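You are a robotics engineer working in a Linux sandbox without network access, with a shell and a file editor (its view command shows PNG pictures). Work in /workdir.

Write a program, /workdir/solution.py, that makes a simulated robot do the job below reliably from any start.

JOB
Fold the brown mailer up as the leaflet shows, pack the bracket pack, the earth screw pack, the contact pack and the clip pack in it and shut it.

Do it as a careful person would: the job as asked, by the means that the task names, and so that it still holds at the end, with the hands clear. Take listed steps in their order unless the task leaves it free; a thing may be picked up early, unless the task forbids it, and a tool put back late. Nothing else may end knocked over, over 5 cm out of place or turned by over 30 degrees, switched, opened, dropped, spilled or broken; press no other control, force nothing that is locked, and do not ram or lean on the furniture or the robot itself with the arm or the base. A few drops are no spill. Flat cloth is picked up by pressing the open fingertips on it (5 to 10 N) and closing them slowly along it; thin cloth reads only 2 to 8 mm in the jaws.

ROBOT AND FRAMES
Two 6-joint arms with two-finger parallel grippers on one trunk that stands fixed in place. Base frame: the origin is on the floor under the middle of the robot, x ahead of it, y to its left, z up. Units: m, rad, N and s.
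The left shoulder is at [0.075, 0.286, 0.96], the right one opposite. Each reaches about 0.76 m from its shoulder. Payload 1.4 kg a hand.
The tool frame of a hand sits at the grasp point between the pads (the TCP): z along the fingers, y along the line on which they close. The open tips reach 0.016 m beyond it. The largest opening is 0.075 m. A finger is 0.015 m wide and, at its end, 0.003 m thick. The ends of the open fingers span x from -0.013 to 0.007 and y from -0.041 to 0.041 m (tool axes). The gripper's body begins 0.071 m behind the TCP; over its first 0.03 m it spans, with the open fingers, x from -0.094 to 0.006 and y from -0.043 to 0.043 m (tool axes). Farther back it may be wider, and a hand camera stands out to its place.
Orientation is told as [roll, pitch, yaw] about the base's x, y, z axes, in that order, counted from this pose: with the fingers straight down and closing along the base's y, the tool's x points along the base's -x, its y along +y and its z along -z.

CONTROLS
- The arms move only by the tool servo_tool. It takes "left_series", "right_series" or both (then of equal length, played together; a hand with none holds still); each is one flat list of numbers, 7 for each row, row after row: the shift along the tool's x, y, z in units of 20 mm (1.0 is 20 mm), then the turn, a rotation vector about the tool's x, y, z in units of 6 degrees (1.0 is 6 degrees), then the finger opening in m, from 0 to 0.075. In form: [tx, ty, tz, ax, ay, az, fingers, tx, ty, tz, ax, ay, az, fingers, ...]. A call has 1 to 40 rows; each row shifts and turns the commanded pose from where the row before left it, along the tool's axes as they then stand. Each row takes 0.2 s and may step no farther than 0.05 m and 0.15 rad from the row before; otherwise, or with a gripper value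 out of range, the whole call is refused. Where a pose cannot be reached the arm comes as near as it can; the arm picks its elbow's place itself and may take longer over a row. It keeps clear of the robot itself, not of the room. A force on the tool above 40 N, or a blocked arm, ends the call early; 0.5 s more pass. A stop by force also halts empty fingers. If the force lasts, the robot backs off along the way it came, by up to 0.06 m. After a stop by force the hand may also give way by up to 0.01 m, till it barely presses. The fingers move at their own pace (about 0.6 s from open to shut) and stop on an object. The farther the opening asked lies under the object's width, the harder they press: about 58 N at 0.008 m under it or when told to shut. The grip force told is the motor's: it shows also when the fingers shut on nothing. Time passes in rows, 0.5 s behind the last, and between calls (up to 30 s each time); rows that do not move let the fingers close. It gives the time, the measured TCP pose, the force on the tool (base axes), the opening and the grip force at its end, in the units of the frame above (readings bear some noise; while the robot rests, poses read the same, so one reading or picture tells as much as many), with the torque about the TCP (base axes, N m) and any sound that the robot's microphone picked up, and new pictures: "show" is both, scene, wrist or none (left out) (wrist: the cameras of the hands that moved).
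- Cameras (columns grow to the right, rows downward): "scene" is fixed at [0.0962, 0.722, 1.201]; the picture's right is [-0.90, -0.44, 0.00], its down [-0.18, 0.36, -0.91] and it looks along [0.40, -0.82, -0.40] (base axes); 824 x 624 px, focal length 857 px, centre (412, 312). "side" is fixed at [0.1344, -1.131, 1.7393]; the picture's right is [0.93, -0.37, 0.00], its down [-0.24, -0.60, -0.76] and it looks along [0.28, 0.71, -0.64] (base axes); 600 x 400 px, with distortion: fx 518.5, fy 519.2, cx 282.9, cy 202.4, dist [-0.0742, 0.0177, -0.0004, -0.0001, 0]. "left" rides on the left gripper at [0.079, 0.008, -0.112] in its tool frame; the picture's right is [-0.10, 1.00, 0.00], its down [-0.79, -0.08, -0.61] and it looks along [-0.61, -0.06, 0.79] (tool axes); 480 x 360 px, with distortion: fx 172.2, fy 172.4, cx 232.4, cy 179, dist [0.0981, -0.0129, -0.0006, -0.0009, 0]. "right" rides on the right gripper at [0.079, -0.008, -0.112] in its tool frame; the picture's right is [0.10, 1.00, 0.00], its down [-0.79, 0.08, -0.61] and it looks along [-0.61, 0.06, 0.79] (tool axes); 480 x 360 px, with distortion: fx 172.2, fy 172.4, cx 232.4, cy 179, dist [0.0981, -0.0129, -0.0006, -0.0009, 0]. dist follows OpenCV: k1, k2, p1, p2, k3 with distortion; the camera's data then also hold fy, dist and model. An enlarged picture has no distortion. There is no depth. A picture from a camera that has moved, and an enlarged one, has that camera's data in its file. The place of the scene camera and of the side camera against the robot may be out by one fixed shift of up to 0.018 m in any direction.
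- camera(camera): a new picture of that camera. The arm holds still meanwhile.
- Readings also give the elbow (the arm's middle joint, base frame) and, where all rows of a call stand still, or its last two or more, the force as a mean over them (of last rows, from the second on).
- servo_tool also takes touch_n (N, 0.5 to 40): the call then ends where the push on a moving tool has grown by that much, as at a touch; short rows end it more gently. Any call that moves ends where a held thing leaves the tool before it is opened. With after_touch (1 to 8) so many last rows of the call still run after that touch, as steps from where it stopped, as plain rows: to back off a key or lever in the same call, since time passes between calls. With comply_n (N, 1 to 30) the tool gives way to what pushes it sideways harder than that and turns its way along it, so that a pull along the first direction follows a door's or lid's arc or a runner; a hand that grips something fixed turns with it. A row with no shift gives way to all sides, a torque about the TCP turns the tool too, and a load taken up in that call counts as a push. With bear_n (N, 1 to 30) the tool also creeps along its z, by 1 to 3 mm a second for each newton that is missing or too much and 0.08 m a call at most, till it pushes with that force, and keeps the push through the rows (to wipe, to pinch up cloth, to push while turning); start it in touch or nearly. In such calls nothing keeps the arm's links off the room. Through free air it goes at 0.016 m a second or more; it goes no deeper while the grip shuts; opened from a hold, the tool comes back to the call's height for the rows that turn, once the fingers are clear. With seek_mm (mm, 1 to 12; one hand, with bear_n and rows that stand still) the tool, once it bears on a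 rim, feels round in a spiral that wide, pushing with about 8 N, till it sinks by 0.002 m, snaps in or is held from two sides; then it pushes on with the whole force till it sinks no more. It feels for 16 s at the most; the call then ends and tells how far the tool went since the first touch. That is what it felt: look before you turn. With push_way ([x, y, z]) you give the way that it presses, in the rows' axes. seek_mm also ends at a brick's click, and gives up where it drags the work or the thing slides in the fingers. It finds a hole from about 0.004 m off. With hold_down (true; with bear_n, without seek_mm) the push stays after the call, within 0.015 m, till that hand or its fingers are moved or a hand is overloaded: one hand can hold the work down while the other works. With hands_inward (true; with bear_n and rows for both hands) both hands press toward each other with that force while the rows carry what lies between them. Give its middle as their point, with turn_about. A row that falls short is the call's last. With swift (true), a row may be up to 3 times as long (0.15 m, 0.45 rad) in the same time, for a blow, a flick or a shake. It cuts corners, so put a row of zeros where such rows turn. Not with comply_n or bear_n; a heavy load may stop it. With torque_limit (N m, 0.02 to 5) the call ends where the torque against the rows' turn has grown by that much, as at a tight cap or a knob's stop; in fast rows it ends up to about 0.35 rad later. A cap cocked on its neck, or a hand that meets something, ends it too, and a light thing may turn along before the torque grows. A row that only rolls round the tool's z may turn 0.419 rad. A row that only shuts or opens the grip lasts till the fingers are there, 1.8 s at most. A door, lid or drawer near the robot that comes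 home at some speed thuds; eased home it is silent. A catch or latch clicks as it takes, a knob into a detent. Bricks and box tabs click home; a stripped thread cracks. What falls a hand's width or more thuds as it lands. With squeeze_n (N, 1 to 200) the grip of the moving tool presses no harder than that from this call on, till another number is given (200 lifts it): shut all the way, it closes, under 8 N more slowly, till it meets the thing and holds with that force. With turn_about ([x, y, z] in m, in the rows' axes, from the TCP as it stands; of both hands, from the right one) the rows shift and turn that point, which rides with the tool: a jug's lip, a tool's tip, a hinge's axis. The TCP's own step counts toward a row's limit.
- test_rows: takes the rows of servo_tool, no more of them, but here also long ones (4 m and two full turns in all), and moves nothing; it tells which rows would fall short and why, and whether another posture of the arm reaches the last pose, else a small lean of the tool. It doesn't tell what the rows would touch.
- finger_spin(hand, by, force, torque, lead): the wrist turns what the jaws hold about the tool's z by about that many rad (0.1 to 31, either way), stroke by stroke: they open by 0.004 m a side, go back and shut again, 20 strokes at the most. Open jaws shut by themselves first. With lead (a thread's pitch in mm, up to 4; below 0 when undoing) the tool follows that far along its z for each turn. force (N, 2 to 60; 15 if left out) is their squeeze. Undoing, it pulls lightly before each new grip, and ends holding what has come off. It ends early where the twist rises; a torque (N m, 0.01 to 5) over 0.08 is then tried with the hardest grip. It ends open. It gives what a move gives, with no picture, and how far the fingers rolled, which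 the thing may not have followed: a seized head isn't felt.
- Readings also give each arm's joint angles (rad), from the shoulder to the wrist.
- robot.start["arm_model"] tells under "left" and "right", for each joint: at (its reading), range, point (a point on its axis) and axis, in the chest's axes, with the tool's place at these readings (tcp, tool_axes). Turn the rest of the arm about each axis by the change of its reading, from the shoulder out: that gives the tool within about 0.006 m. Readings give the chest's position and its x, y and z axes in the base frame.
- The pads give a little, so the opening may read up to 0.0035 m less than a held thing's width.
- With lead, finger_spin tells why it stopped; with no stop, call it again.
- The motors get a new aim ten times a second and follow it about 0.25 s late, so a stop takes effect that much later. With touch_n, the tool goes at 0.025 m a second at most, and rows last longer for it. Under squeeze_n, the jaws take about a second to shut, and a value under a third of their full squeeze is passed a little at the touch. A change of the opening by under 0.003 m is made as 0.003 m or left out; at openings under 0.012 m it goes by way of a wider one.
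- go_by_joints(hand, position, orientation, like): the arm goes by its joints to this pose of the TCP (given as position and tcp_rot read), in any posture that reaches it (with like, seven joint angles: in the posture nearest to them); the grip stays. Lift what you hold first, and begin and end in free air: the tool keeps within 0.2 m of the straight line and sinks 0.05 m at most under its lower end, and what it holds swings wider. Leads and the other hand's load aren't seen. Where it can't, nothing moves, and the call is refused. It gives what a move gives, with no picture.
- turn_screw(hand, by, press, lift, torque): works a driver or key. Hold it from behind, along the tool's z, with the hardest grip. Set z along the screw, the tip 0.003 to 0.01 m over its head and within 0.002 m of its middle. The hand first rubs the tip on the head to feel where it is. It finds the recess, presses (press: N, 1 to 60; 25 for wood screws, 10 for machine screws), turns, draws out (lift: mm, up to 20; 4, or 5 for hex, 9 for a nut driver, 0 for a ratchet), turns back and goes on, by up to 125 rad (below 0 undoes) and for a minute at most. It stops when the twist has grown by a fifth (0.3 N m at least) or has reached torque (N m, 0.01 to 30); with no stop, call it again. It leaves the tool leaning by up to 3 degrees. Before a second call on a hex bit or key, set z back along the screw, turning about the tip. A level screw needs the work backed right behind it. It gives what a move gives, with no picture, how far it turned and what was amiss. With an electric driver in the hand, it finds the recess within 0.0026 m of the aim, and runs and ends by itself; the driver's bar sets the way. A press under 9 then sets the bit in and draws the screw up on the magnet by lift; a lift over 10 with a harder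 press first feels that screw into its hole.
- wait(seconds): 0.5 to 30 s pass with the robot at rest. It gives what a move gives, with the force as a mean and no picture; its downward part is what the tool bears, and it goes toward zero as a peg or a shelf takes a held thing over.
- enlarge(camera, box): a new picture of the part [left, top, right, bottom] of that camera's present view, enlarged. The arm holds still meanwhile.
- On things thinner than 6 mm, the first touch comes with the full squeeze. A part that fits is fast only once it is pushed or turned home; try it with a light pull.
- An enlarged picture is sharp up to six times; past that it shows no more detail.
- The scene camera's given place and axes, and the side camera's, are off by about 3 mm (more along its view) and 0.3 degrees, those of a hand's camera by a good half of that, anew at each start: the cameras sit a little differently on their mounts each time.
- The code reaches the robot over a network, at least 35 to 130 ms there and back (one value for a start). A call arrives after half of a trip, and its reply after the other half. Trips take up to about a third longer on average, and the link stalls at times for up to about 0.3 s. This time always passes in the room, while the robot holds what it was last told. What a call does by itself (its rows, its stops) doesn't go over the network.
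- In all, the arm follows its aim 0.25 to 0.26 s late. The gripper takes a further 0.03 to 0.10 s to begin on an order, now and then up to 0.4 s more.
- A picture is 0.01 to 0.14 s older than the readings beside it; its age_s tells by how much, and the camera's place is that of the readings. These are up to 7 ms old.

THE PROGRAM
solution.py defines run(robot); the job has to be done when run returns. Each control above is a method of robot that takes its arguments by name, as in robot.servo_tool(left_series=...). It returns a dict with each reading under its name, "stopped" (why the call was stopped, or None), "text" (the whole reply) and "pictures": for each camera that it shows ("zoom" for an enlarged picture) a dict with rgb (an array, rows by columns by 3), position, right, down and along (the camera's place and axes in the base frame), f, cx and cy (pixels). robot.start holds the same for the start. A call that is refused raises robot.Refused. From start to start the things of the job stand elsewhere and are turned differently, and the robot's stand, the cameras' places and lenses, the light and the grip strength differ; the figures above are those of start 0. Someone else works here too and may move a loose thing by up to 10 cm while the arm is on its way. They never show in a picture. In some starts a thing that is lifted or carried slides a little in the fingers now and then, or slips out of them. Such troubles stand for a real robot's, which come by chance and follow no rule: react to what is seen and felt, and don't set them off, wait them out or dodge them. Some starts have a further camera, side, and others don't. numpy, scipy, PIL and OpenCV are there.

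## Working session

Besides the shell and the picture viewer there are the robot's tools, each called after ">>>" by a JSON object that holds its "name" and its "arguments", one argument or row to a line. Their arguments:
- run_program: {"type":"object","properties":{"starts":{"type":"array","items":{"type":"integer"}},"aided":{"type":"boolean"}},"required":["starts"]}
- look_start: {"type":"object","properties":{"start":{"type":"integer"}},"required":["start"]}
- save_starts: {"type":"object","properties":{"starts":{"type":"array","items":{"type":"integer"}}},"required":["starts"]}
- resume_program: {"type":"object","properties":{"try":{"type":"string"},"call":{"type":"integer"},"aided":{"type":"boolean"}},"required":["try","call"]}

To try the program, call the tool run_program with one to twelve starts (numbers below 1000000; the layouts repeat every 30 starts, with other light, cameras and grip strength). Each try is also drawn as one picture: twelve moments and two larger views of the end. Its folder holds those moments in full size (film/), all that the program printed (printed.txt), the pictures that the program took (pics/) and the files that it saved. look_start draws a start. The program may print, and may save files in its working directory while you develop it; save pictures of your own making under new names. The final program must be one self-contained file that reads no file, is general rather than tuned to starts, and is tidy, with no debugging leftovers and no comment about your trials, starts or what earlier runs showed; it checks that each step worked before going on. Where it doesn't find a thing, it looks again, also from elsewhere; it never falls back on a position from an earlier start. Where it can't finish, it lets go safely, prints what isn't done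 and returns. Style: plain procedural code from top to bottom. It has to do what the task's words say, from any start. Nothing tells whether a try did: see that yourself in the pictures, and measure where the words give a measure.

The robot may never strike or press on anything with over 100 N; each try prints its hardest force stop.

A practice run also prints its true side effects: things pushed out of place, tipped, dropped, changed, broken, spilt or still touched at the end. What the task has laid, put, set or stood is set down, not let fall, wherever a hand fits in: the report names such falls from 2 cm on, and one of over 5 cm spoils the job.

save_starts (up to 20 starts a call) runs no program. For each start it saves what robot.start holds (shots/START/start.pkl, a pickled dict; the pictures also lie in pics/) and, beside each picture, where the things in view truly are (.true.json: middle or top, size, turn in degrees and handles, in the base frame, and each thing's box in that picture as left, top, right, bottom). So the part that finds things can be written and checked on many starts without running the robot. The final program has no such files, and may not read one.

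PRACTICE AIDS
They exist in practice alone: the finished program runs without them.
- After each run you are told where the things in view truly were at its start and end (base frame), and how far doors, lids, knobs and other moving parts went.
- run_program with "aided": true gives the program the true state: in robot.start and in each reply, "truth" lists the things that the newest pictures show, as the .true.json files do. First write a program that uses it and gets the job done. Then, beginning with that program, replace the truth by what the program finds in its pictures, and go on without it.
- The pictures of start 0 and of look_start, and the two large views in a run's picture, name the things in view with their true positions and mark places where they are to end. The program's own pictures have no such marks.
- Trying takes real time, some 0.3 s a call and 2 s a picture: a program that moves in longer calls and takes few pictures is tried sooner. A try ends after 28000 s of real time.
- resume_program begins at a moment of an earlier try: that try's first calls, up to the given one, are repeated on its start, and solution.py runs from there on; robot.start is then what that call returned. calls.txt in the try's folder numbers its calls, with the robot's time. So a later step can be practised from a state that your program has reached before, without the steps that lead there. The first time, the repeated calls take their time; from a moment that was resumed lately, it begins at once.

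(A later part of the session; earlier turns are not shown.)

```bash
cd /workdir && cat src/c_move.py
```

```text
# ---------------------------------------------------------------- moving
# A waypoint is (position, rotation, opening, push). The push is a force (N, base axes) at a fingertip,
# followed by that tip's place across the tool; it is made by aiming the soft joints beyond the pose.

NO_PUSH = np.zeros(4)


def between(a, b, n):
    turn = logr(a[1].T @ b[1])
    return [(a[0] + (b[0] - a[0]) * i / n, a[1] @ expr(turn * i / n)) for i in range(1, n + 1)]


def steps_between(a, b, step, turn):
    return int(np.ceil(max(np.linalg.norm(b[0] - a[0]) / step, np.linalg.norm(logr(a[1].T @ b[1])) / turn, 1)))


def send(commands, **options):
    """Plays each hand's list of commanded (position, rotation, opening). Tells whether it ran to its end."""
    rows, poses = {h: [] for h in commands}, {h: [ARM[h]['cmd']] for h in commands}
    for i in range(max(map(len, commands.values()))):
        goal = {h: c[min(i, len(c) - 1)] for h, c in commands.items()}
        n = max(steps_between(poses[h][-1], goal[h], 0.048, 0.145) for h in commands)
        for h in commands:
            for p, R in between(poses[h][-1], goal[h], n):
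                p0, R0 = poses[h][-1]
                rows[h].append([*((p - p0) @ R0 / 0.02), *(logr(R0.T @ R) / np.radians(6)), goal[h][2]])
                poses[h].append((p, R))
    for i in range(0, len(rows[h]), 40):
        reply = call('servo_tool', **{h + '_series': np.ravel(rows[h][i:i + 40]).tolist() for h in commands}, **options)
        if reply['stopped'] or 'out of reach' in reply['text'] or 'short by' in reply['text']:
            G['stop'] = reply['text']
            for h in HANDS if reply['stopped'] else commands:
                ARM[h].update(cmd=read(h), sure=False)
            for h in commands:
                ARM[h].update(q=motor(h), way=np.zeros(6), load=np.zeros(6), push=NO_PUSH)
            return False
        for h in commands:
            ARM[h]['cmd'] = poses[h][i:i + 41][-1]
    return True


def command(h):
    """The pose to ask for, so that the arm gets to its aim against its friction and pushes as wanted."""
    a = ARM[h]
    _, R, J, _ = fk(h, a['q'], True)
    force = a['push'][:3]
    torque = J.T @ np.r_[force, np.cross(R @ (-0.002, a['push'][3], 0.016), force)]
    return (*fk(h, a['q'] + a['lag'] * a['way'] + a['bias'] + a['load'] + torque / STIFFNESS), a['w'])


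def plan(h, waypoints, step, turn, unload=False):
    a = ARM[h]
    path, last = [], (*aim(h), a['w'], a['push'])
    for b in waypoints:
        n = max(steps_between(last, b, step, turn), int(np.ceil(np.linalg.norm(b[3] - last[3]) / 4)))
        path += [(p, R, b[2], last[3] + (b[3] - last[3]) * (i + 1) / n) for i, (p, R) in enumerate(between(last, b, n))]
        last = b
    commands, load = [], a['load']
    for i, (p, R, w, push) in enumerate(path):
        q, short = motor_for(h, p, R, a['q'])
        G['short'] = max(G.get('short', 0), short)
        a.update(way=np.clip(a['way'] + (q - a['q']) / 0.003, -1, 1), q=q, w=w, push=push)
        if unload:
            a['load'] = load * (1 - (i + 1) / len(path))
        commands.append(command(h))
    return commands


def go(h, *waypoints, step=0.03, turn=0.13, unload=False, still=0, **options):
    commands = plan(h, waypoints, step, turn, unload)
    return send({h: commands + commands[-1:] * still}, **options)


def go_both(waypoints, step=0.03, turn=0.13, **options):
    return send({h: plan(h, w, step, turn) for h, w in waypoints.items()}, **options)


def settle_command(h):
    """A stop resets the commanded pose; a move by the joints, in free air, makes it known again."""
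    p, R = ARM[h]['cmd']
    try:
        call('go_by_joints', hand=h, position=p.tolist(), like=G['last'][h + '_joint angles'],
             orientation=Rotation.from_matrix(R @ DOWN).as_euler('xyz').tolist())
        ARM[h].update(sure=True, bias=np.zeros(6))
    except G['robot'].Refused:
        pass


def learn(h):
    """Learns from where the tool has come to rest, in free air, how far each joint trails its command."""
    a = ARM[h]
    error = np.clip(a['q'] - motor(h), -0.015, 0.015) * (np.abs(a['way']) > 0.9)
    a['bias'] = np.clip(a['bias'] + 0.3 * error, -0.015, 0.015)
    a['lag'] = np.clip(a['lag'] + 0.3 * error * a['way'], 0.3 * LAG, 1.7 * LAG)


def reach(h, *waypoints, step=0.03, tolerance=1.0):
    """Goes through free air and eases in at the last waypoint, to within tolerance (m) if it can."""
    a = ARM[h]
    if not a['sure'] and go(h, waypoints[0], step=step):
        settle_command(h)
    commands = plan(h, waypoints, step, 0.13)
    before = commands[-2] if len(commands) > 1 else a['cmd']
    ease = between(before, commands[-1], 10)
    if not send({h: commands[:-1] + [(*ease[i], a['w']) for i in (5, 8, 9, 9)]}):
        return False
    learn(h)
    for _ in range(4):
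        if np.linalg.norm(where(h)[0] - aim(h)[0]) < tolerance:
            break
        error = a['q'] - motor(h)
        a['way'] = np.where(np.abs(error) > 0.003, np.sign(error), a['way'])
        send({h: [command(h)] * 2})
        learn(h)
    return True


def take_up(h, limit):
    """Aims the joints farther by what they have fallen behind under a load, adding up to limit newtons in all."""
    a = ARM[h]
    load = a['load'] + 0.7 * (a['q'] - motor(h))
    J = fk(h, a['q'], True)[2][:3]
    force = np.linalg.norm(np.linalg.solve(J / STIFFNESS @ J.T, J @ load))
    a['load'] = load * min(1, limit / (force + 1e-6))
    G['force'] = force  # dev


def follow(h, waypoints, limit=6, step=0.015, tries=1):
    """Goes from waypoint to waypoint against a load, adding up to limit newtons to keep to them."""
    for waypoint in waypoints:
        for _ in range(tries):
            if not go(h, waypoint, step=step):
                return False
            take_up(h, limit)
            note('follow %.1f' % G['force'], h)
            if np.linalg.norm(where(h)[0] - aim(h)[0]) < 0.004:
                break
    return True


def lean(h, roll, pitch, yaw):
    """A tool rotation told in the box frame for the left hand; the right hand's is its mirror image."""
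    return box_axes() @ rx(SIDE[h] * roll) @ ry(pitch) @ rz(SIDE[h] * yaw) @ DOWN


def pitched(h, pitch, roll, yaw):
    """Like lean, but the hand is rolled sideways first and then pitched."""
    return box_axes() @ ry(pitch) @ rx(SIDE[h] * roll) @ rz(SIDE[h] * yaw) @ DOWN


def tip(h, finger, w):
    return np.array([-0.002, SIDE[h] * finger * (w / 2 + 0.0015), 0.015])


def spot(h, xyz, turn, w=0.0, finger=0, push=(0, 0, 0)):
    """The waypoint that puts a fingertip (finger 1 or -1; 0 is midway) at xyz, mirrored for the right hand."""
    mirror = np.array([1, SIDE[h], 1])
    R = turn if np.ndim(turn) == 2 else lean(h, *turn)
    t = tip(h, finger, w)
    corner = 0.004 * abs(R[2, 0]) + 0.0015 * abs(R[2, 1])
    return to_world(mirror * xyz) + (0, 0, corner) - R @ t, R, w, np.r_[box_axes() @ (mirror * push), t[1]]


def tip_place(h, finger=0):
    p, R = where(h)
    return to_box(p + R @ tip(h, finger, G['last'][h + '_gripper_width'])) * (1, SIDE[h], 1)


def press(h, xy, turn, w=0.0, force=22, above=80):
    """Holds the card down on the table."""
    reach(h, spot(h, (*xy, above), turn, w), spot(h, (*xy, 14), turn, w), tolerance=0.003)
    go(h, spot(h, (*xy, 1), turn, w), step=0.004)
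    ARM[h]['q'] = motor(h)
    go(h, (*aim(h), w, np.array([0, 0, -force, 0])))


def let_go(h, back=0.06, up=0.0):
    (p, R), w = aim(h), ARM[h]['w']
    go(h, (p, R, w, NO_PUSH), (p + (0, 0, 0.012), R, w, NO_PUSH), (p - back * R[:, 2] + (0, 0, 0.012 + up), R, w, NO_PUSH))


def fixed(h, xyz, turn=(0, 0, 0)):
    """A waypoint told in the base frame for the left hand, with open fingers."""
    g = SIDE[h]
    return np.multiply(xyz, (1, g, 1)), rx(g * turn[0]) @ ry(turn[1]) @ rz(g * turn[2]) @ DOWN, OPEN, NO_PUSH


def parked(h):
    return fixed(h, (0.3, 0.36, 0.98))


def swing(h, waypoint):
    """Waypoints along the straight line to this one, on which the hand turns the way that its joints allow."""
    p, q = aim(h)[0], ARM[h]['q']
    goal = motor_for(h, *waypoint[:2], ARM[h]['home'])[0]
    return [(p + s * (waypoint[0] - p), true_pose(h, q + s * (goal - q))[1], *waypoint[2:]) for s in (0.25, 0.5, 0.75)] + [waypoint]


def park(h):
    go(h, *swing(h, parked(h)))


def peek(h, xyz=(-50, 170, 130), turn=(-15, -10, -30)):
    """Looks at the mailer, which may have shifted, from this place; failing that, from farther off."""
    disturb(6, 3)
    for place, way in ((xyz, turn), ((-70, 190, 200), (-20, -25, -25)), ((-110, 200, 280), (0, -15, -20))):
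        reach(h, *swing(h, spot(h, place, way, OPEN)))
        if look(h):
            return
    raise Stuck('the mailer is not seen in the shape expected')


# Balls (x, y, z and radius in mm, tool axes) that cover the hand with its camera, and each of its fingers.
HAND_BALLS = [(86, 0, -123, 24), (-44, 0, -120, 32), (-44, 0, -180, 40)] + [(x, y, -80, 24) for x in (-15, -73) for y in (-26, 26)]
FINGER_BALLS = [(-2, 2, 10, 5), (-10, 4, -8, 11), (-28, 10, -42, 22)]


def room(waypoint, points):
    """How far (m) the hand stays from these points, the robot's body, the table, the wall and the leaflet's corner."""
    p, R, w, _ = waypoint
    balls = np.array(HAND_BALLS + [(x, g * (y + 500 * w), z, r) for x, y, z, r in FINGER_BALLS for g in (1, -1)]) / 1000
    centres = p + balls[:, :3] @ R.T
    x, y, z = centres.T
    wall = G['front'] + TABLE_DEPTH
    gaps = [cdist(centres, points).min(1), np.linalg.norm(np.maximum([x - 0.17, np.abs(y) - 0.46, np.abs(z - 0.85) - 0.04], 0), axis=0),
            np.where(balls[:, 3] > 0.02, z - TABLE, 1), wall - x, np.maximum(wall - 0.17 + 0.25 * (z - TABLE) - x, y + 0.12)]
    return (np.min(gaps, 0) - balls[:, 3]).min()


def ease(h, waypoints, points):
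    """1 where the hand gets through these waypoints with room and joint travel to spare; 0 or less where it doesn't."""
    low, high = ARM[h]['range'].T
    q, least = ARM[h]['home'], min(1, min(room(waypoint, points) for waypoint in waypoints) / 0.012)
    for p, R, _, _ in waypoints:
        if least > -1:
            q, short = motor_for(h, p, R, q)
            least = min(least, ((np.minimum(q - low, high - q) - (0, 0, 0.3, 0, 0, 0)).min() - 0.06) / 0.25 - 100 * short)
    return least
```

```bash
cd /workdir && cat src/b_see.py
```

```text
# ---------------------------------------------------------------- seeing

REACHES = (30, 22, 15, 10, 6, 4, 3, 3)
FINGER = [[(x, y, z) for x in (-9, 6) for y in (-2, 6) for z in (17,)] + [(x, y, -12) for x in (-30, 7) for y in (-2, 12)],
          [(x, y, -12) for x in (-30, 7) for y in (-2, 12)] + [(x, y, -47) for x in (-60, 8) for y in (-2, 27)],
          [(x, y, -47) for x in (-60, 8) for y in (-2, 27)] + [(x, y, -72) for x in (-96, 8) for y in (-40, 32)]]


def project(view, points):
    """Pixels of points given in the camera's own axes."""
    return points[..., :2] / np.maximum(points[..., 2:], 0.005) * view['f'] + view['centre']


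def fill(mask, pixels):
    hull = cv2.convexHull(np.clip(pixels, -4000, 4000).astype(np.float32))
    cv2.fillConvexPoly(mask, np.round(hull * 4).astype(np.int32), 1, shift=2)


def sample(image, pixels):
    flat = pixels.reshape(-1, pixels.shape[-2], 2).astype(np.float32)
    return cv2.remap(image.astype(np.float32), flat[..., 0], flat[..., 1], cv2.INTER_LINEAR).reshape(pixels.shape[:-1])


def camera_pose(view, x):
    h = view['hand']
    p, R = true_pose(h, view['q'], x)
    e = x[FIRST[h]:]
    return p + R @ (view['mount'][0] + e[9:12]), R @ view['mount'][1] @ expr(e[12:15])


def robot_mask(view):
    """The pixels that the robot's own hands and forearms may cover."""
    mask = np.zeros(view['rgb'].shape[:2], np.uint8)
    c, C = camera_pose(view, X)
    ball = np.array([(x, y, z) for x in (-1, 0, 1) for y in (-1, 0, 1) for z in (-1, 0, 1) if x or y or z])
    ball = ball / np.linalg.norm(ball, axis=1)[:, None]
    for h in HANDS:
        q = motor(h)
        p, R = true_pose(h, q)
        half = 500 * G['last'][h + '_gripper_width']
        parts = [p + np.add(piece, (0, half, 0)) * (1, g, 1) / 1000 @ R.T for piece in FINGER for g in (1, -1)]
        parts.append(p + np.array([(x, y, z) for x in (-96, 10) for y in (-50, 50) for z in (-70, -112)]) / 1000 @ R.T)
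        if h != view['hand']:
            joints = fk(h, q, True)[3]
            wrist, lens = p + R @ (-0.044, 0, -0.17), p + R @ (0.086, 0, -0.12)
            for a, b, r in ((wrist, lens, 0.03), (wrist, joints[3], 0.07), (joints[3], joints[2], 0.06), (joints[2], joints[1], 0.06)):
                parts.append(np.vstack([a + r * ball, b + r * ball]))
        for part in parts:
            inside = (part - c) @ C
            if (inside[:, 2] > 0.005).sum() > 2:
                fill(mask, project(view, inside[inside[:, 2] > 0.005]))
    return mask


def make_view(pic, h):
    """A picture without distortion or colour cast, with a map of what is card (+1) and what is not (-1)."""
    f, centre = np.array([pic['f'], pic.get('fy') or pic['f']]), np.array([pic['cx'], pic['cy']]) - 0.5
    lens = np.array([[f[0], 0, centre[0]], [0, f[1], centre[1]], [0, 0, 1]])
    rgb = cv2.undistort(pic['rgb'].astype(np.float32) + 0.01, lens, np.array(pic.get('dist', np.zeros(5))))
    blank = np.pad(rgb[1:-1, 1:-1, 0] == 0, 1, constant_values=True)
    some = rgb[::3, ::3].reshape(-1, 3)
    total = some.sum(1) + 1
    warmth = (some[:, 0] - some[:, 2]) / total
    white = (total > np.percentile(total, 55)) & (some.max(1) < 250)
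    white &= warmth < np.percentile(warmth[white], 8) + 0.04
    rgb /= np.median(some[white], 0)
    p, R = read(h)
    mount = (pic['position'] - p) @ R, R.T @ square([pic['right'], pic['down'], pic['along']])
    view = dict(rgb=rgb, f=f, centre=centre, hand=h, q=motor(h), mount=mount)
    view['hidden'] = cv2.dilate(robot_mask(view) | blank, np.ones((5, 5), np.uint8)) > 0
    smooth = cv2.GaussianBlur(rgb, (0, 0), 0.8)
    light = smooth.mean(2)
    warmth = (smooth[..., 0] - smooth[..., 2]) / (light + 0.05)
    card = np.clip((warmth - 0.25) / 0.1, -1, 1)
    card[(light < 0.12) | (warmth > 1.15) | (view['hidden'] & (card < 0.9))] = 0
    gy, gx = np.gradient(np.log(light + 0.05))
    view.update(card=card, brown=rgb[..., 0] - rgb[..., 2], hsv=cv2.cvtColor(smooth, cv2.COLOR_RGB2HSV),
                slopes=[cv2.GaussianBlur(g, (0, 0), 1.0) for g in (gx * gx, gx * gy, gy * gy)])
    return view


def outline_points():
    """Points along the cut edges and creases: panel number, place, tangent and outward normal (m)."""
    rows = []
    for k, (_, _, _, outline) in enumerate(PANELS.values()):
        corners = np.array(outline, float)
        for a, b in zip(corners, np.roll(corners, -1, 0)):
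            length = np.linalg.norm(b - a)
            t = (b - a) / length
            n = np.array([t[1], -t[0]])
            n *= np.sign(n @ (a - corners.mean(0)))
            count = max(1, int(length / 5))
            rows += [(k, *(a + t * (2 + (length - 4) * (i + 0.5) / count)) / 1000, 0, *t, 0, *n, 0) for i in range(count)]
    rows = np.array(rows)
    return rows[:, 0].astype(int), rows[:, 1:4], rows[:, 4:7], rows[:, 7:]


def inner_points():
    """Points spread over the panels: panel number and place (m)."""
    grid = np.array([(x, y, 0) for x in range(-117, 305, 18) for y in range(-225, 235, 18)]) / 1000
    panel, index = np.nonzero([(grid @ normals.T < offsets).all(1) for normals, offsets in BOUNDS])
    return panel, grid[index]


EDGE_PANEL, EDGE_POINT, EDGE_ALONG, EDGE_OUT = outline_points()
BOUNDS = [(EDGE_OUT[EDGE_PANEL == k], (EDGE_OUT * EDGE_POINT).sum(1)[EDGE_PANEL == k]) for k in range(len(PANELS))]
INNER_PANEL, INNER_POINT = inner_points()
SLABS = [np.array([(x, y, z) for x, y in p[3] for z in (-1.5, 1.5)]) / 1000 for p in PANELS.values()]


def panels_in(view, x):
    """Rotation and shift of each panel in the camera's axes."""
    c, C = camera_pose(view, x)
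    poses = frames(x).values()
    return np.array([C.T @ R for R, _ in poses]), np.array([(t - c) @ C for _, t in poses])


def silhouette(view, x):
    mask = np.zeros(view['card'].shape, np.uint8)
    for slab, R, t in zip(SLABS, *panels_in(view, x)):
        points = slab @ R.T + t
        if points[:, 2].max() > 0.02:
            fill(mask, project(view, points))
    return mask


def placed(R, t, panel, points):
    return np.einsum('nij,nj->ni', R[panel], points) + t[panel]


def edge_pixels(view, x, panel, points):
    inside = placed(*panels_in(view, x), panel, points)
    return project(view, inside), inside[:, 2]


def find_edges(view, x, reach):
    """Where the mailer's silhouette is seen, within reach pixels of where x puts it."""
    R, t = panels_in(view, x)
    facing = -np.sign((R[:, :, 2] * t).sum(1))
    points = EDGE_POINT + np.outer(facing[EDGE_PANEL], (0, 0, 0.0015))
    uv, depth = edge_pixels(view, x, EDGE_PANEL, points)
    along, out = (edge_pixels(view, x, EDGE_PANEL, points + 0.001 * d)[0] - uv for d in (EDGE_ALONG, EDGE_OUT))
    normal = along[:, ::-1] * (1, -1) / (np.linalg.norm(along, axis=1)[:, None] + 1e-9)
    normal *= np.sign((normal * out).sum(1))[:, None]
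    steps = np.arange(-reach - 4, reach + 4.1, 0.5)
    line = uv[:, None] + steps[:, None] * normal[:, None]
    model = sample(silhouette(view, x), uv[:, None] + np.array([-2, 4, 7])[:, None] * normal[:, None])
    expected = (depth > 0.03) & (model[:, 0] > 0.5) & (model[:, 1:].max(1) < 0.5)
    card, brown = sample(view['card'], line), sample(view['brown'], line)
    span = max(6, reach)
    sums = np.cumsum(np.pad(card, ((0, 0), (span + 1, span))), 1)
    n = len(steps)
    split = (2 * sums[:, span:span + n] - sums[:, :n] - sums[:, 2 * span:2 * span + n]) / (2 * span)
    i = np.arange(len(uv))
    j = 8 + (split - 0.1 * (steps / reach) ** 2)[:, 8:-8].argmax(1)
    near = j[:, None] + np.arange(-6, 4)
    drop = brown[i[:, None], near - 2] - brown[i[:, None], near + 2]
    weight = np.maximum(drop - 0.5 * drop.max(1)[:, None], 0) + 1e-9
    offset = (steps[near] * weight).sum(1) / weight.sum(1)
    clear = sample(view['hidden'], line)[i[:, None], j[:, None] + np.arange(-2, 8)].max(1) < 0.5
    found = expected & clear & (split[i, j] > 0.6)
    expected &= np.abs(card[:, n // 2 - 8:n // 2 + 9]).mean(1) > 0.6
    return EDGE_PANEL[found], points[found], normal[found], (uv + offset[:, None] * normal)[found], expected.sum()


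def fit(view, x, reaches):
    """Refines x on the silhouette. Gives x, its covariance and the share of the visible outline that it explains."""
    h = view['hand']
    free = list(range(19)) + list(range(FIRST[h], FIRST[h] + 21))
    prior = np.linalg.inv(G['cov'])
    x = x.copy()
    for reach in reaches:
        panel, points, normal, target, expected = find_edges(view, x, reach)
        if len(panel) < 12:
            return x, G['cov'], 0
        miss = ((edge_pixels(view, x, panel, points)[0] - target) * normal).sum(1)
        J = np.zeros((len(miss), len(x)))
        for k in free:
            nudged = x.copy()
            nudged[k] += 1e-5
            J[:, k] = (((edge_pixels(view, nudged, panel, points)[0] - target) * normal).sum(1) - miss) / 1e-5
        step = np.zeros(len(x))
        for scale in (1.0, 0.5, 0.3, 0.3):
            weight = 1 / (1 + ((miss + J @ step) / (scale * reach)) ** 2) ** 2 / (0.4 * reach) ** 2
            H = prior + J.T @ (J * weight[:, None])
            step = np.linalg.solve(H, prior @ (X - x) - J.T @ (weight * miss))
        x += step
    return x, np.linalg.inv(H), (np.abs(miss + J @ step) < 1.5).sum() / max(expected, len(miss), 60)


def forget(indices, sigma, value=None):
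    """Drops what is known of these parts of the estimate."""
    G['cov'][indices, :] = G['cov'][:, indices] = 0
    G['cov'][indices, indices] = np.square(sigma)
    if value is not None:
        X[indices] = value


def disturb(mm, deg):
    G['cov'][BOX, BOX] += np.square([mm / 1000, mm / 1000, np.radians(deg)])


def expect(name, deg, sigma):
    forget([CREASE[name]], np.radians(sigma), np.radians(deg))


def covered(points, R, t):
    """Which of these points (in the camera's axes) lie behind a panel."""
    hidden = np.zeros(len(points), bool)
    for (normals, offsets), axes, origin in zip(BOUNDS, R, t):
        eye, local = -origin @ axes, (points - origin) @ axes
        beyond = np.flatnonzero(local[:, 2] * np.sign(eye[2]) < -0.002)
        hit = eye + (local[beyond] - eye) * (eye[2] / (eye[2] - local[beyond, 2:]))
        hidden[beyond] |= (hit @ normals.T < offsets).all(1)
    return hidden


def evidence(view, x):
    """How well the picture bears out x: card within its silhouette and contrast across its visible edges."""
    R, t = panels_in(view, x)
    points = placed(R, t, EDGE_PANEL, EDGE_POINT)
    uv = project(view, points)
    du, dv = (project(view, placed(R, t, EDGE_PANEL, EDGE_POINT + 0.005 * EDGE_ALONG)) - uv).T
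    a, b, c = (sample(slope, uv) for slope in view['slopes'])
    length = np.hypot(du, dv) + 1e-9
    across, along = a * dv * dv - 2 * b * du * dv + c * du * du, a * du * du + 2 * b * du * dv + c * dv * dv
    contrast = np.sqrt(np.maximum(across - along / 2, 0)) / length
    visible = ~covered(points, R, t) & (points[:, 2] > 0.03) & (sample(~view['hidden'], uv) > 0.5)
    edges = ((contrast / (contrast + 0.04) - 0.4) * np.minimum(length, 8))[visible].sum()
    return edges + 0.06 * view['card'][silhouette(view, x) > 0].sum()


def scan(view, x, name):
    """Tries a crease at all angles, and puts the one that the picture bears out into x and into the estimate."""
    i, degs, scores = CREASE[name], np.arange(-30, 130, 2.0), []
    for deg in degs:
        x[i] = np.radians(deg)
        scores.append(evidence(view, x) - 3 * np.log1p((x[i] - X[i]) ** 2 / G['cov'][i, i]))
    weights = np.exp((scores - max(scores)) / 1.5) * (np.abs(degs - degs[np.argmax(scores)]) < 15)
    best = np.average(degs, weights=weights)
    expect(name, best, np.hypot(1.5, np.average((degs - best) ** 2, weights=weights) ** 0.5))
    x[i] = X[i]


def search(view, spread, turn):
    """Looks for the mailer up to spread (m) and turn (degrees) from where it was, and makes that the estimate."""
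    c, C = camera_pose(view, X)
    R, t = panels_in(view, X)
    points = placed(R, t, INNER_PANEL, INNER_POINT)
    weight = ~covered(points, R, t) * np.abs((R[INNER_PANEL, :, 2] * points).sum(1)) / np.linalg.norm(points, axis=1)
    points = points @ C.T + c - (X[0], X[1], 0)
    steps = np.arange(-spread, spread + 0.001, 0.0125)
    places = np.array([(X[0] + dx, X[1] + dy, 0) for dx in steps for dy in steps])
    tries = []
    for deg in np.arange(-turn, turn + 1, 6):
        scores = sample(view['card'], project(view, (points @ rz(deg).T + places[:, None] - c) @ C)) @ weight
        tries.append((scores.max(), *places[scores.argmax(), :2], X[2] + np.radians(deg)))
    forget(BOX, (0.05, 0.05, 0.2))
    fits = []
    for _, *place in sorted(tries, reverse=True)[:5]:
        X[BOX] = place
        fits.append(fit(view, X, REACHES)[0])
    X[BOX] = max(fits, key=lambda x: evidence(view, x))[BOX]
    X[2] = (X[2] + np.pi) % (2 * np.pi) - np.pi


def study(view, spread=0.125, turn=42):
    """Updates the estimate from one wrist picture; tells whether the picture fits it."""
    slack = list(range(FIRST[view['hand']] + 15, FIRST[view['hand']] + 21))
    forget(slack, ARM_SIGMA[15:], 0)
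    before = X.copy(), G['cov'].copy()
    doubtful = [name for name, i in CREASE.items() if G['cov'][i, i] > np.radians(3.5) ** 2]
    for afresh in (False, True)[:1 + (spread > 0)]:
        if afresh:
            search(view, spread, turn)
        x, cov, share = fit(view, X, REACHES)
        if doubtful:
            for name in doubtful:
                scan(view, x, name)
            x, cov, share = fit(view, x, REACHES[3:])
        surprise = (x - X) @ np.linalg.solve(G['cov'], x - X)
        G['share'], G['surprise'] = share, surprise  # dev
        if share > 0.6 and surprise < 150:
            X[:], G['cov'] = x, cov
            return True
        X[:], G['cov'] = before[0], before[1].copy()
    return False


def look(h, **search_range):
    G['view'] = make_view(call('camera', camera=h)['pictures'][h], h)
    return study(G['view'], **search_range)


def table_front(view):
    """The x of the table's front edge, where its neutral top ends against the reddish floor."""
    c, C = camera_pose(view, X)
    xs, ys = np.arange(0.14, 0.38, 0.004), np.arange(-0.5, 0.5, 0.005)
    uv = project(view, (np.array([[(x, y, TABLE) for y in ys] for x in xs]) - c) @ C)
    red, green, blue = (np.log(sample(view['rgb'][..., i], uv) + 0.02) for i in range(3))
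    bare = (sample(~view['hidden'], uv) > 0.99) & (sample(view['hsv'][..., 1], uv) < 0.25)
    floor = np.clip((red + blue) / 2 - green - 0.02, -0.02, 0.02) * bare
    return xs[np.cumsum(floor.sum(1)).argmax()]


def on_level(view, pixel, z):
    """The point at height z that a pixel shows."""
    c, C = camera_pose(view, X)
    ray = C @ np.r_[(pixel - view['centre']) / view['f'], 1]
    return c + ray * (z - c[2]) / min(ray[2], -1e-3)


def blobs(view, hues):
    """The pixels of each patch of strong colour within these hues, the largest first."""
    hue, strength, light = view['hsv'].transpose(2, 0, 1)
    mask = ((hue - hues[0]) % 360 < hues[1] - hues[0]) & ((strength > 0.3) | (strength * light > 0.09)) & (light > 0.08)
    count, labels = cv2.connectedComponents(cv2.dilate(mask.astype(np.uint8), np.ones((3, 3), np.uint8)))
    cores = np.bincount(labels[mask & (strength > (0.55 if 0 < hues[0] < 90 else 0.42))], minlength=count)
    return [np.argwhere(mask & (labels == k))[:, ::-1] for k in np.argsort(-cores)[:3] if cores[k] > 8]


def fit_block(view, pixels, size):
    """Fits a block of this size (mm), lying on the table, into a patch's outline.

    Gives its x, y and yaw (degrees), the misfit (pixels) and the share of the outline that nothing hides."""
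    c, C = camera_pose(view, X)
    ways = np.array([(cos(deg), sin(deg)) for deg in range(0, 360, 10)])
    extent = pixels @ ways.T
    clear = sample(~view['hidden'], pixels[extent.argmax(0)] + ways) > 0.99
    corners = np.array([(x, y, z) for x in (-0.5, 0.5) for y in (-0.5, 0.5) for z in (0, 1)]) * size / 1000

    def miss(place):
        uv = project(view, (corners @ rz(place[2]).T + (*place[:2], TABLE) - c) @ C)
        beyond = (uv @ ways.T).max(0) - extent.max(0) - 0.3
        return np.where(clear | (beyond < 0), beyond, 0.05 * beyond)

    x, y, _ = on_level(view, pixels.mean(0), TABLE + size[2] / 2000)
    best = min((least_squares(miss, (x, y, yaw), x_scale=(0.01, 0.01, 20)) for yaw in (10, 55, 100, 145)), key=lambda r: r.cost)
    return best.x, np.sqrt(np.mean(best.fun ** 2)), clear.mean()
```

```bash
cd /workdir && cat src/d_pack.py
```

```text
# ---------------------------------------------------------------- the packs
# For each pack: the hand that takes it, its hues (degrees), its size (mm) and its slot in the mailer (x, y, yaw).
# A grip is (turn, pitch, roll): the way that the hand faces against the pack's length, and how it leans.

PACKS = {'bracket pack': dict(hand='left', hues=(205, 235), size=(110, 40, 24), slot=(30, 0, -90)),
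         'earth screw pack': dict(hand='left', hues=(120, 160), size=(55, 40, 18), slot=(-19, 49, 0)),
         'contact pack': dict(hand='right', hues=(14, 27), size=(58, 36, 20), slot=(-19, -1, 0)),
         'clip pack': dict(hand='right', hues=(-12, 11), size=(52, 38, 18), slot=(-19, -50, 0))}
PLACE = {}
WORK_WIDTH = 0.3
VIEWS = (((0.275, 0.2, 0.995), (0, 0, 0)), ((0.32, 0.37, 0.96), (0, -12, -5)), ((0.38, 0.08, 0.88), (0, -10, -30)),
         ((0.39, 0.17, 0.85), (-25, 0, 0)), ((0.36, 0.05, 0.84), (-10, 15, -80)), ((0.44, 0.08, 0.85), (0, -35, -10)))


def rim(name, place):
    """Points round the top of a pack that lies at this place."""
    ring = [(u, v, 1) for u in np.linspace(-0.5, 0.5, 11) for v in np.linspace(-0.5, 0.5, 5) if 0.5 in (abs(u), abs(v))]
    return np.multiply(ring, PACKS[name]['size']) / 1000 @ rz(place[2]).T + (*place[:2], TABLE)


def obstacles(but=None, mailer=True):
    R, t = map(np.array, zip(*frames(X).values()))
    clouds = [rim(name, place) for name, place in PLACE.items() if name != but]
    return np.vstack(clouds + [placed(R, t, EDGE_PANEL, EDGE_POINT), placed(R, t, INNER_PANEL, INNER_POINT)] * mailer)


def spot_pack(name):
    """Notes where the latest picture shows a pack on the table, and gives how much of its outline is seen."""
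    for pixels in blobs(G['view'], PACKS[name]['hues']):
        place, misfit, clear = fit_block(G['view'], pixels, PACKS[name]['size'])
        if misfit < 1.5 + 0.04 * np.ptp(pixels, axis=0).max() and 0.1 < place[0] < 0.8 and abs(place[1]) < 0.72:
            yaw = PLACE.get(name, place)[2]
            PLACE[name] = np.array([*place[:2], yaw + wrapped(place[2] - yaw, 180)])
            return clear + 0.01
    return 0


def is_packed(name):
    """Whether the latest picture shows this pack inside the mailer's walls."""
    for pixels in blobs(G['view'], PACKS[name]['hues']):
        x, y, _ = to_box(on_level(G['view'], pixels.mean(0), TABLE + 0.018))
        if abs(x) < 56 and abs(y) < 94:
            return True
    return False


def find_pack(name):
    h = PACKS[name]['hand']
    for hand, view in ((h, VIEWS[1]), (h, VIEWS[0]), (h, ((0.3, 0.42, 0.95), (0, 0, 25))), (OTHER[h], VIEWS[0])):
        if hand != h:
            park(h)
        reach(hand, *swing(hand, fixed(hand, *view)))
        look(hand, spread=0)
        if hand != h:
            park(hand)
        if spot_pack(name):
            return
    raise Stuck(f'the {name} is not seen')


def survey():
    """Finds the blank, the packs and the table's edge. The blank, seen from many sides, tells the arms' errors."""
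    go_both({h: [(aim(h)[0] + (0, 0, 0.03), *fixed(h, (0, 0, 0))[1:]), parked(h)] for h in HANDS})
    fronts, best = [], {}
    for h in HANDS:
        for view in VIEWS:
            reach(h, fixed(h, *view))
            if not look(h, **({} if fronts else dict(spread=0.25, turn=177))):
                continue
            if view == VIEWS[0] or not fronts:
                fronts.append(table_front(G['view']))
            for name in PACKS:
                if spot_pack(name):
                    quality = spot_pack(name) / np.linalg.norm(where(h)[0] - (*PLACE[name][:2], TABLE - 0.1))
                    best[name] = max(best.get(name, (0,)), (quality, *PLACE[name]))
        park(h)
    if not fronts:
        raise Stuck('the mailer is not seen')
    G['front'] = max(fronts)
    PLACE.update({name: np.array(found[1:]) for name, found in best.items()})
    for name in PACKS.keys() - best.keys():
        find_pack(name)
        park(PACKS[name]['hand'])


def jaw_span(name, grip):
    return PACKS[name]['size'][0 if grip[0] % 180 else 1] / 1000


def at_pack(name, place, grip, gap=None, lift=0.0, back=0.0):
    """The waypoint that has a pack at this place between the fingertips, gap (m) wider than it or else shut on it."""
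    turn, pitch, roll = grip
    R = rz(place[2] + turn) @ rx(roll) @ ry(pitch) @ DOWN
    low = (PACKS[name]['size'][2] - 11 + lift + 3 * abs(sin(pitch))) / 1000 + 0.25 * jaw_span(name, grip) * abs(sin(roll))
    w = 0.0 if gap is None else min(OPEN, jaw_span(name, grip) + gap)
    return np.array([*place[:2], TABLE + low]) - R @ (-0.003, 0, 0.014 + back / 1000), R, w, NO_PUSH


def grip_ease(name, place, grip, points):
    return ease(PACKS[name]['hand'], [at_pack(name, place, grip, 0.02, *way) for way in ((20, 70), (0, 35), (0, 0), (35, 0))], points)


def easiest_grip(name, grips):
    points = obstacles(but=name)
    scores = [grip_ease(name, PLACE[name], grip, points) for grip in grips]
    costs = [0.025 * abs(roll) + 0.003 * abs(pitch + 12) + 0.15 * bool(turn % 180) for turn, pitch, roll in grips]
    return grips[np.argmax(np.subtract(scores, costs) + 9 * np.greater(scores, 0))] if max(scores) > 0 else None


def holds_pack(name, grip):
    return abs(opening(PACKS[name]['hand']) - jaw_span(name, grip)) < 0.007


def back_off(h):
    p, R = where(h)
    go(h, (p, R, min(OPEN, max(opening(h), 0.04) + 0.012), NO_PUSH), still=2)
    go(h, (p - 0.05 * R[:, 2] + (0, 0, 0.06), R, ARM[h]['w'], NO_PUSH))


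def take_pack(name, grips):
    """Takes a pack, after a close look has shown it where it was expected. Gives the grip, or None if none fits."""
    h = PACKS[name]['hand']
    for _ in range(7):
        grip, was = easiest_grip(name, grips), PLACE[name]
        if grip is None:
            return None
        reach(h, *swing(h, at_pack(name, was, grip, 0.02, 60, 70)), at_pack(name, was, grip, 0.02, 20, 70))
        look(h, spread=0)
        clear = spot_pack(name)
        place = PLACE[name]
        note(f'{name} {grip} {clear:.2f} {place - was}', h)
        if not clear:
            find_pack(name)
        elif clear > 0.7 and np.linalg.norm((place - was) / (0.015, 0.015, 15)) < 1:
            reach(h, at_pack(name, place, grip, 0.02, 0, 40))
            reach(h, at_pack(name, place, grip, 0.02), step=0.012, tolerance=0.002)
            go(h, at_pack(name, place, grip), still=6, squeeze_n=14)
            if holds_pack(name, grip):
                go(h, at_pack(name, place, grip, None, 15), at_pack(name, place, grip, None, 32), step=0.012)
            note('lifted', h)
            if holds_pack(name, grip):
                return grip
            back_off(h)
    raise Stuck(f'the {name} could not be taken')


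def carry_pack(name, grip, waypoints):
    """Carries the pack on; tells whether it is still held, and else lifts the empty hand clear."""
    h = PACKS[name]['hand']
    for _ in range(2):
        if reach(h, *waypoints, step=0.025) or not holds_pack(name, grip):
            break
        waypoints = waypoints[-1:]
    if not holds_pack(name, grip):
        back_off(h)
        return False
    return True


def release_pack(name, place, grip, lift=0.0):
    h = PACKS[name]['hand']
    reach(h, at_pack(name, place, grip, None, lift + 28 * (not grip[2]), 28 * bool(grip[2])), step=0.015, tolerance=0.002)
    go(h, at_pack(name, place, grip, None, lift + 4), at_pack(name, place, grip, None, lift - 2), step=0.006)
    note('down', h)
    go(h, at_pack(name, place, grip, 0.005, lift - 1), still=3)
    go(h, at_pack(name, place, grip, 0.005, lift, 25), at_pack(name, place, grip, 0.005, lift + 40, 70), step=0.015)


def packing_grips(name):
    return [(turn, pitch, 0) for turn in (0, 180) for pitch in ((0, -12) if PACKS[name]['size'][0] > 100 else (-22,))]


def in_the_way(name):
    return (SIDE[PACKS[name]['hand']] * rim(name, PLACE[name])[:, 1]).min() < WORK_WIDTH


def free_place(name, grip):
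    """A place beside the work where the pack can be set down from this grip and taken again for packing."""
    g, points = SIDE[PACKS[name]['hand']], obstacles(but=name)
    places = [(x, g * y, yaw) for x in np.arange(0.33, 0.5, 0.03) for y in (0.34, 0.38, 0.42, 0.46) for yaw in range(0, 360, 45)]
    places.sort(key=lambda p: np.linalg.norm(np.subtract(p[:2], PLACE[name][:2])) + 0.3 * abs(sin(p[2])))
    for place in places:
        edge = rim(name, place)
        if (edge[:, 0].min() > G['front'] + 0.025 and np.abs(edge[:, 1]).min() > WORK_WIDTH + 0.012
                and cdist(edge[:, :2], points[:, :2]).min() > 0.04 and grip_ease(name, place, grip, points) > 0.5
                and max(grip_ease(name, place, again, points) for again in packing_grips(name)) > 0.7):
            return np.array(place)
    return None


def set_aside(name):
    """Moves a pack to a free place beside the work; tells whether it did."""
    h, short = PACKS[name]['hand'], PACKS[name]['size'][0] < 65
    grips = [(turn, pitch, roll) for turn in range(0, 360, 90 if short else 180) for pitch in (30, 15, 0, -22, -40) for roll in (0, -12, 12)]
    for _ in range(4):
        grip = easiest_grip(name, grips)
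        if grip is None or free_place(name, grip) is None:
            return False
        grip = take_pack(name, grips)
        if grip is None:
            return False
        place = free_place(name, grip)
        moved = place is not None
        place = place if moved else PLACE[name]
        if carry_pack(name, grip, swing(h, at_pack(name, place, grip, None, 32))):
            release_pack(name, place, grip)
            PLACE[name] = place
            if moved:
                return True
        else:
            find_pack(name)
    return False


def clear_work_area():
    for h in HANDS:
        names = [name for name, pack in PACKS.items() if pack['hand'] == h]
        for name in sorted(names, key=lambda name: -abs(PLACE[name][1])) * 2:
            if in_the_way(name):
                set_aside(name)
        park(h)


def look_inside(h):
    peek(h, (-40, 70, 180), (0, -8, -40))


def pack_in(name):
    h, (x, y, yaw) = PACKS[name]['hand'], PACKS[name]['slot']
    g, long = SIDE[h], PACKS[name]['size'][0] > 100

    def at(x, y):
        return *to_world((x, y, 0))[:2], np.degrees(X[2]) + yaw

    look_inside(h)
    for _ in range(5):
        if is_packed(name):
            del PLACE[name]
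            return
        reach(h, spot(h, (-70, 240, 170), (0, -10, -30), OPEN))
        grip = take_pack(name, packing_grips(name))
        if grip is None:
            set_aside(name)
            continue
        grip = (0, grip[1], 25 * long)
        beside = swing(h, at_pack(name, at(-15, g * 250), grip, None, 36))
        if carry_pack(name, grip, beside + [at_pack(name, at(-15, g * 195), grip, None, 78)]):
            if carry_pack(name, grip, [at_pack(name, at(min(x, -5), y), grip, None, 78)]):
                release_pack(name, at(x, y), grip, 3 + 4 * long)
        look_inside(h)
        if not is_packed(name):
            find_pack(name)
    raise Stuck(f'the {name} is not in the mailer')


def pack_all():
    for h in HANDS:
        for name, pack in PACKS.items():
            if pack['hand'] == h:
                pack_in(name)
        park(h)
```

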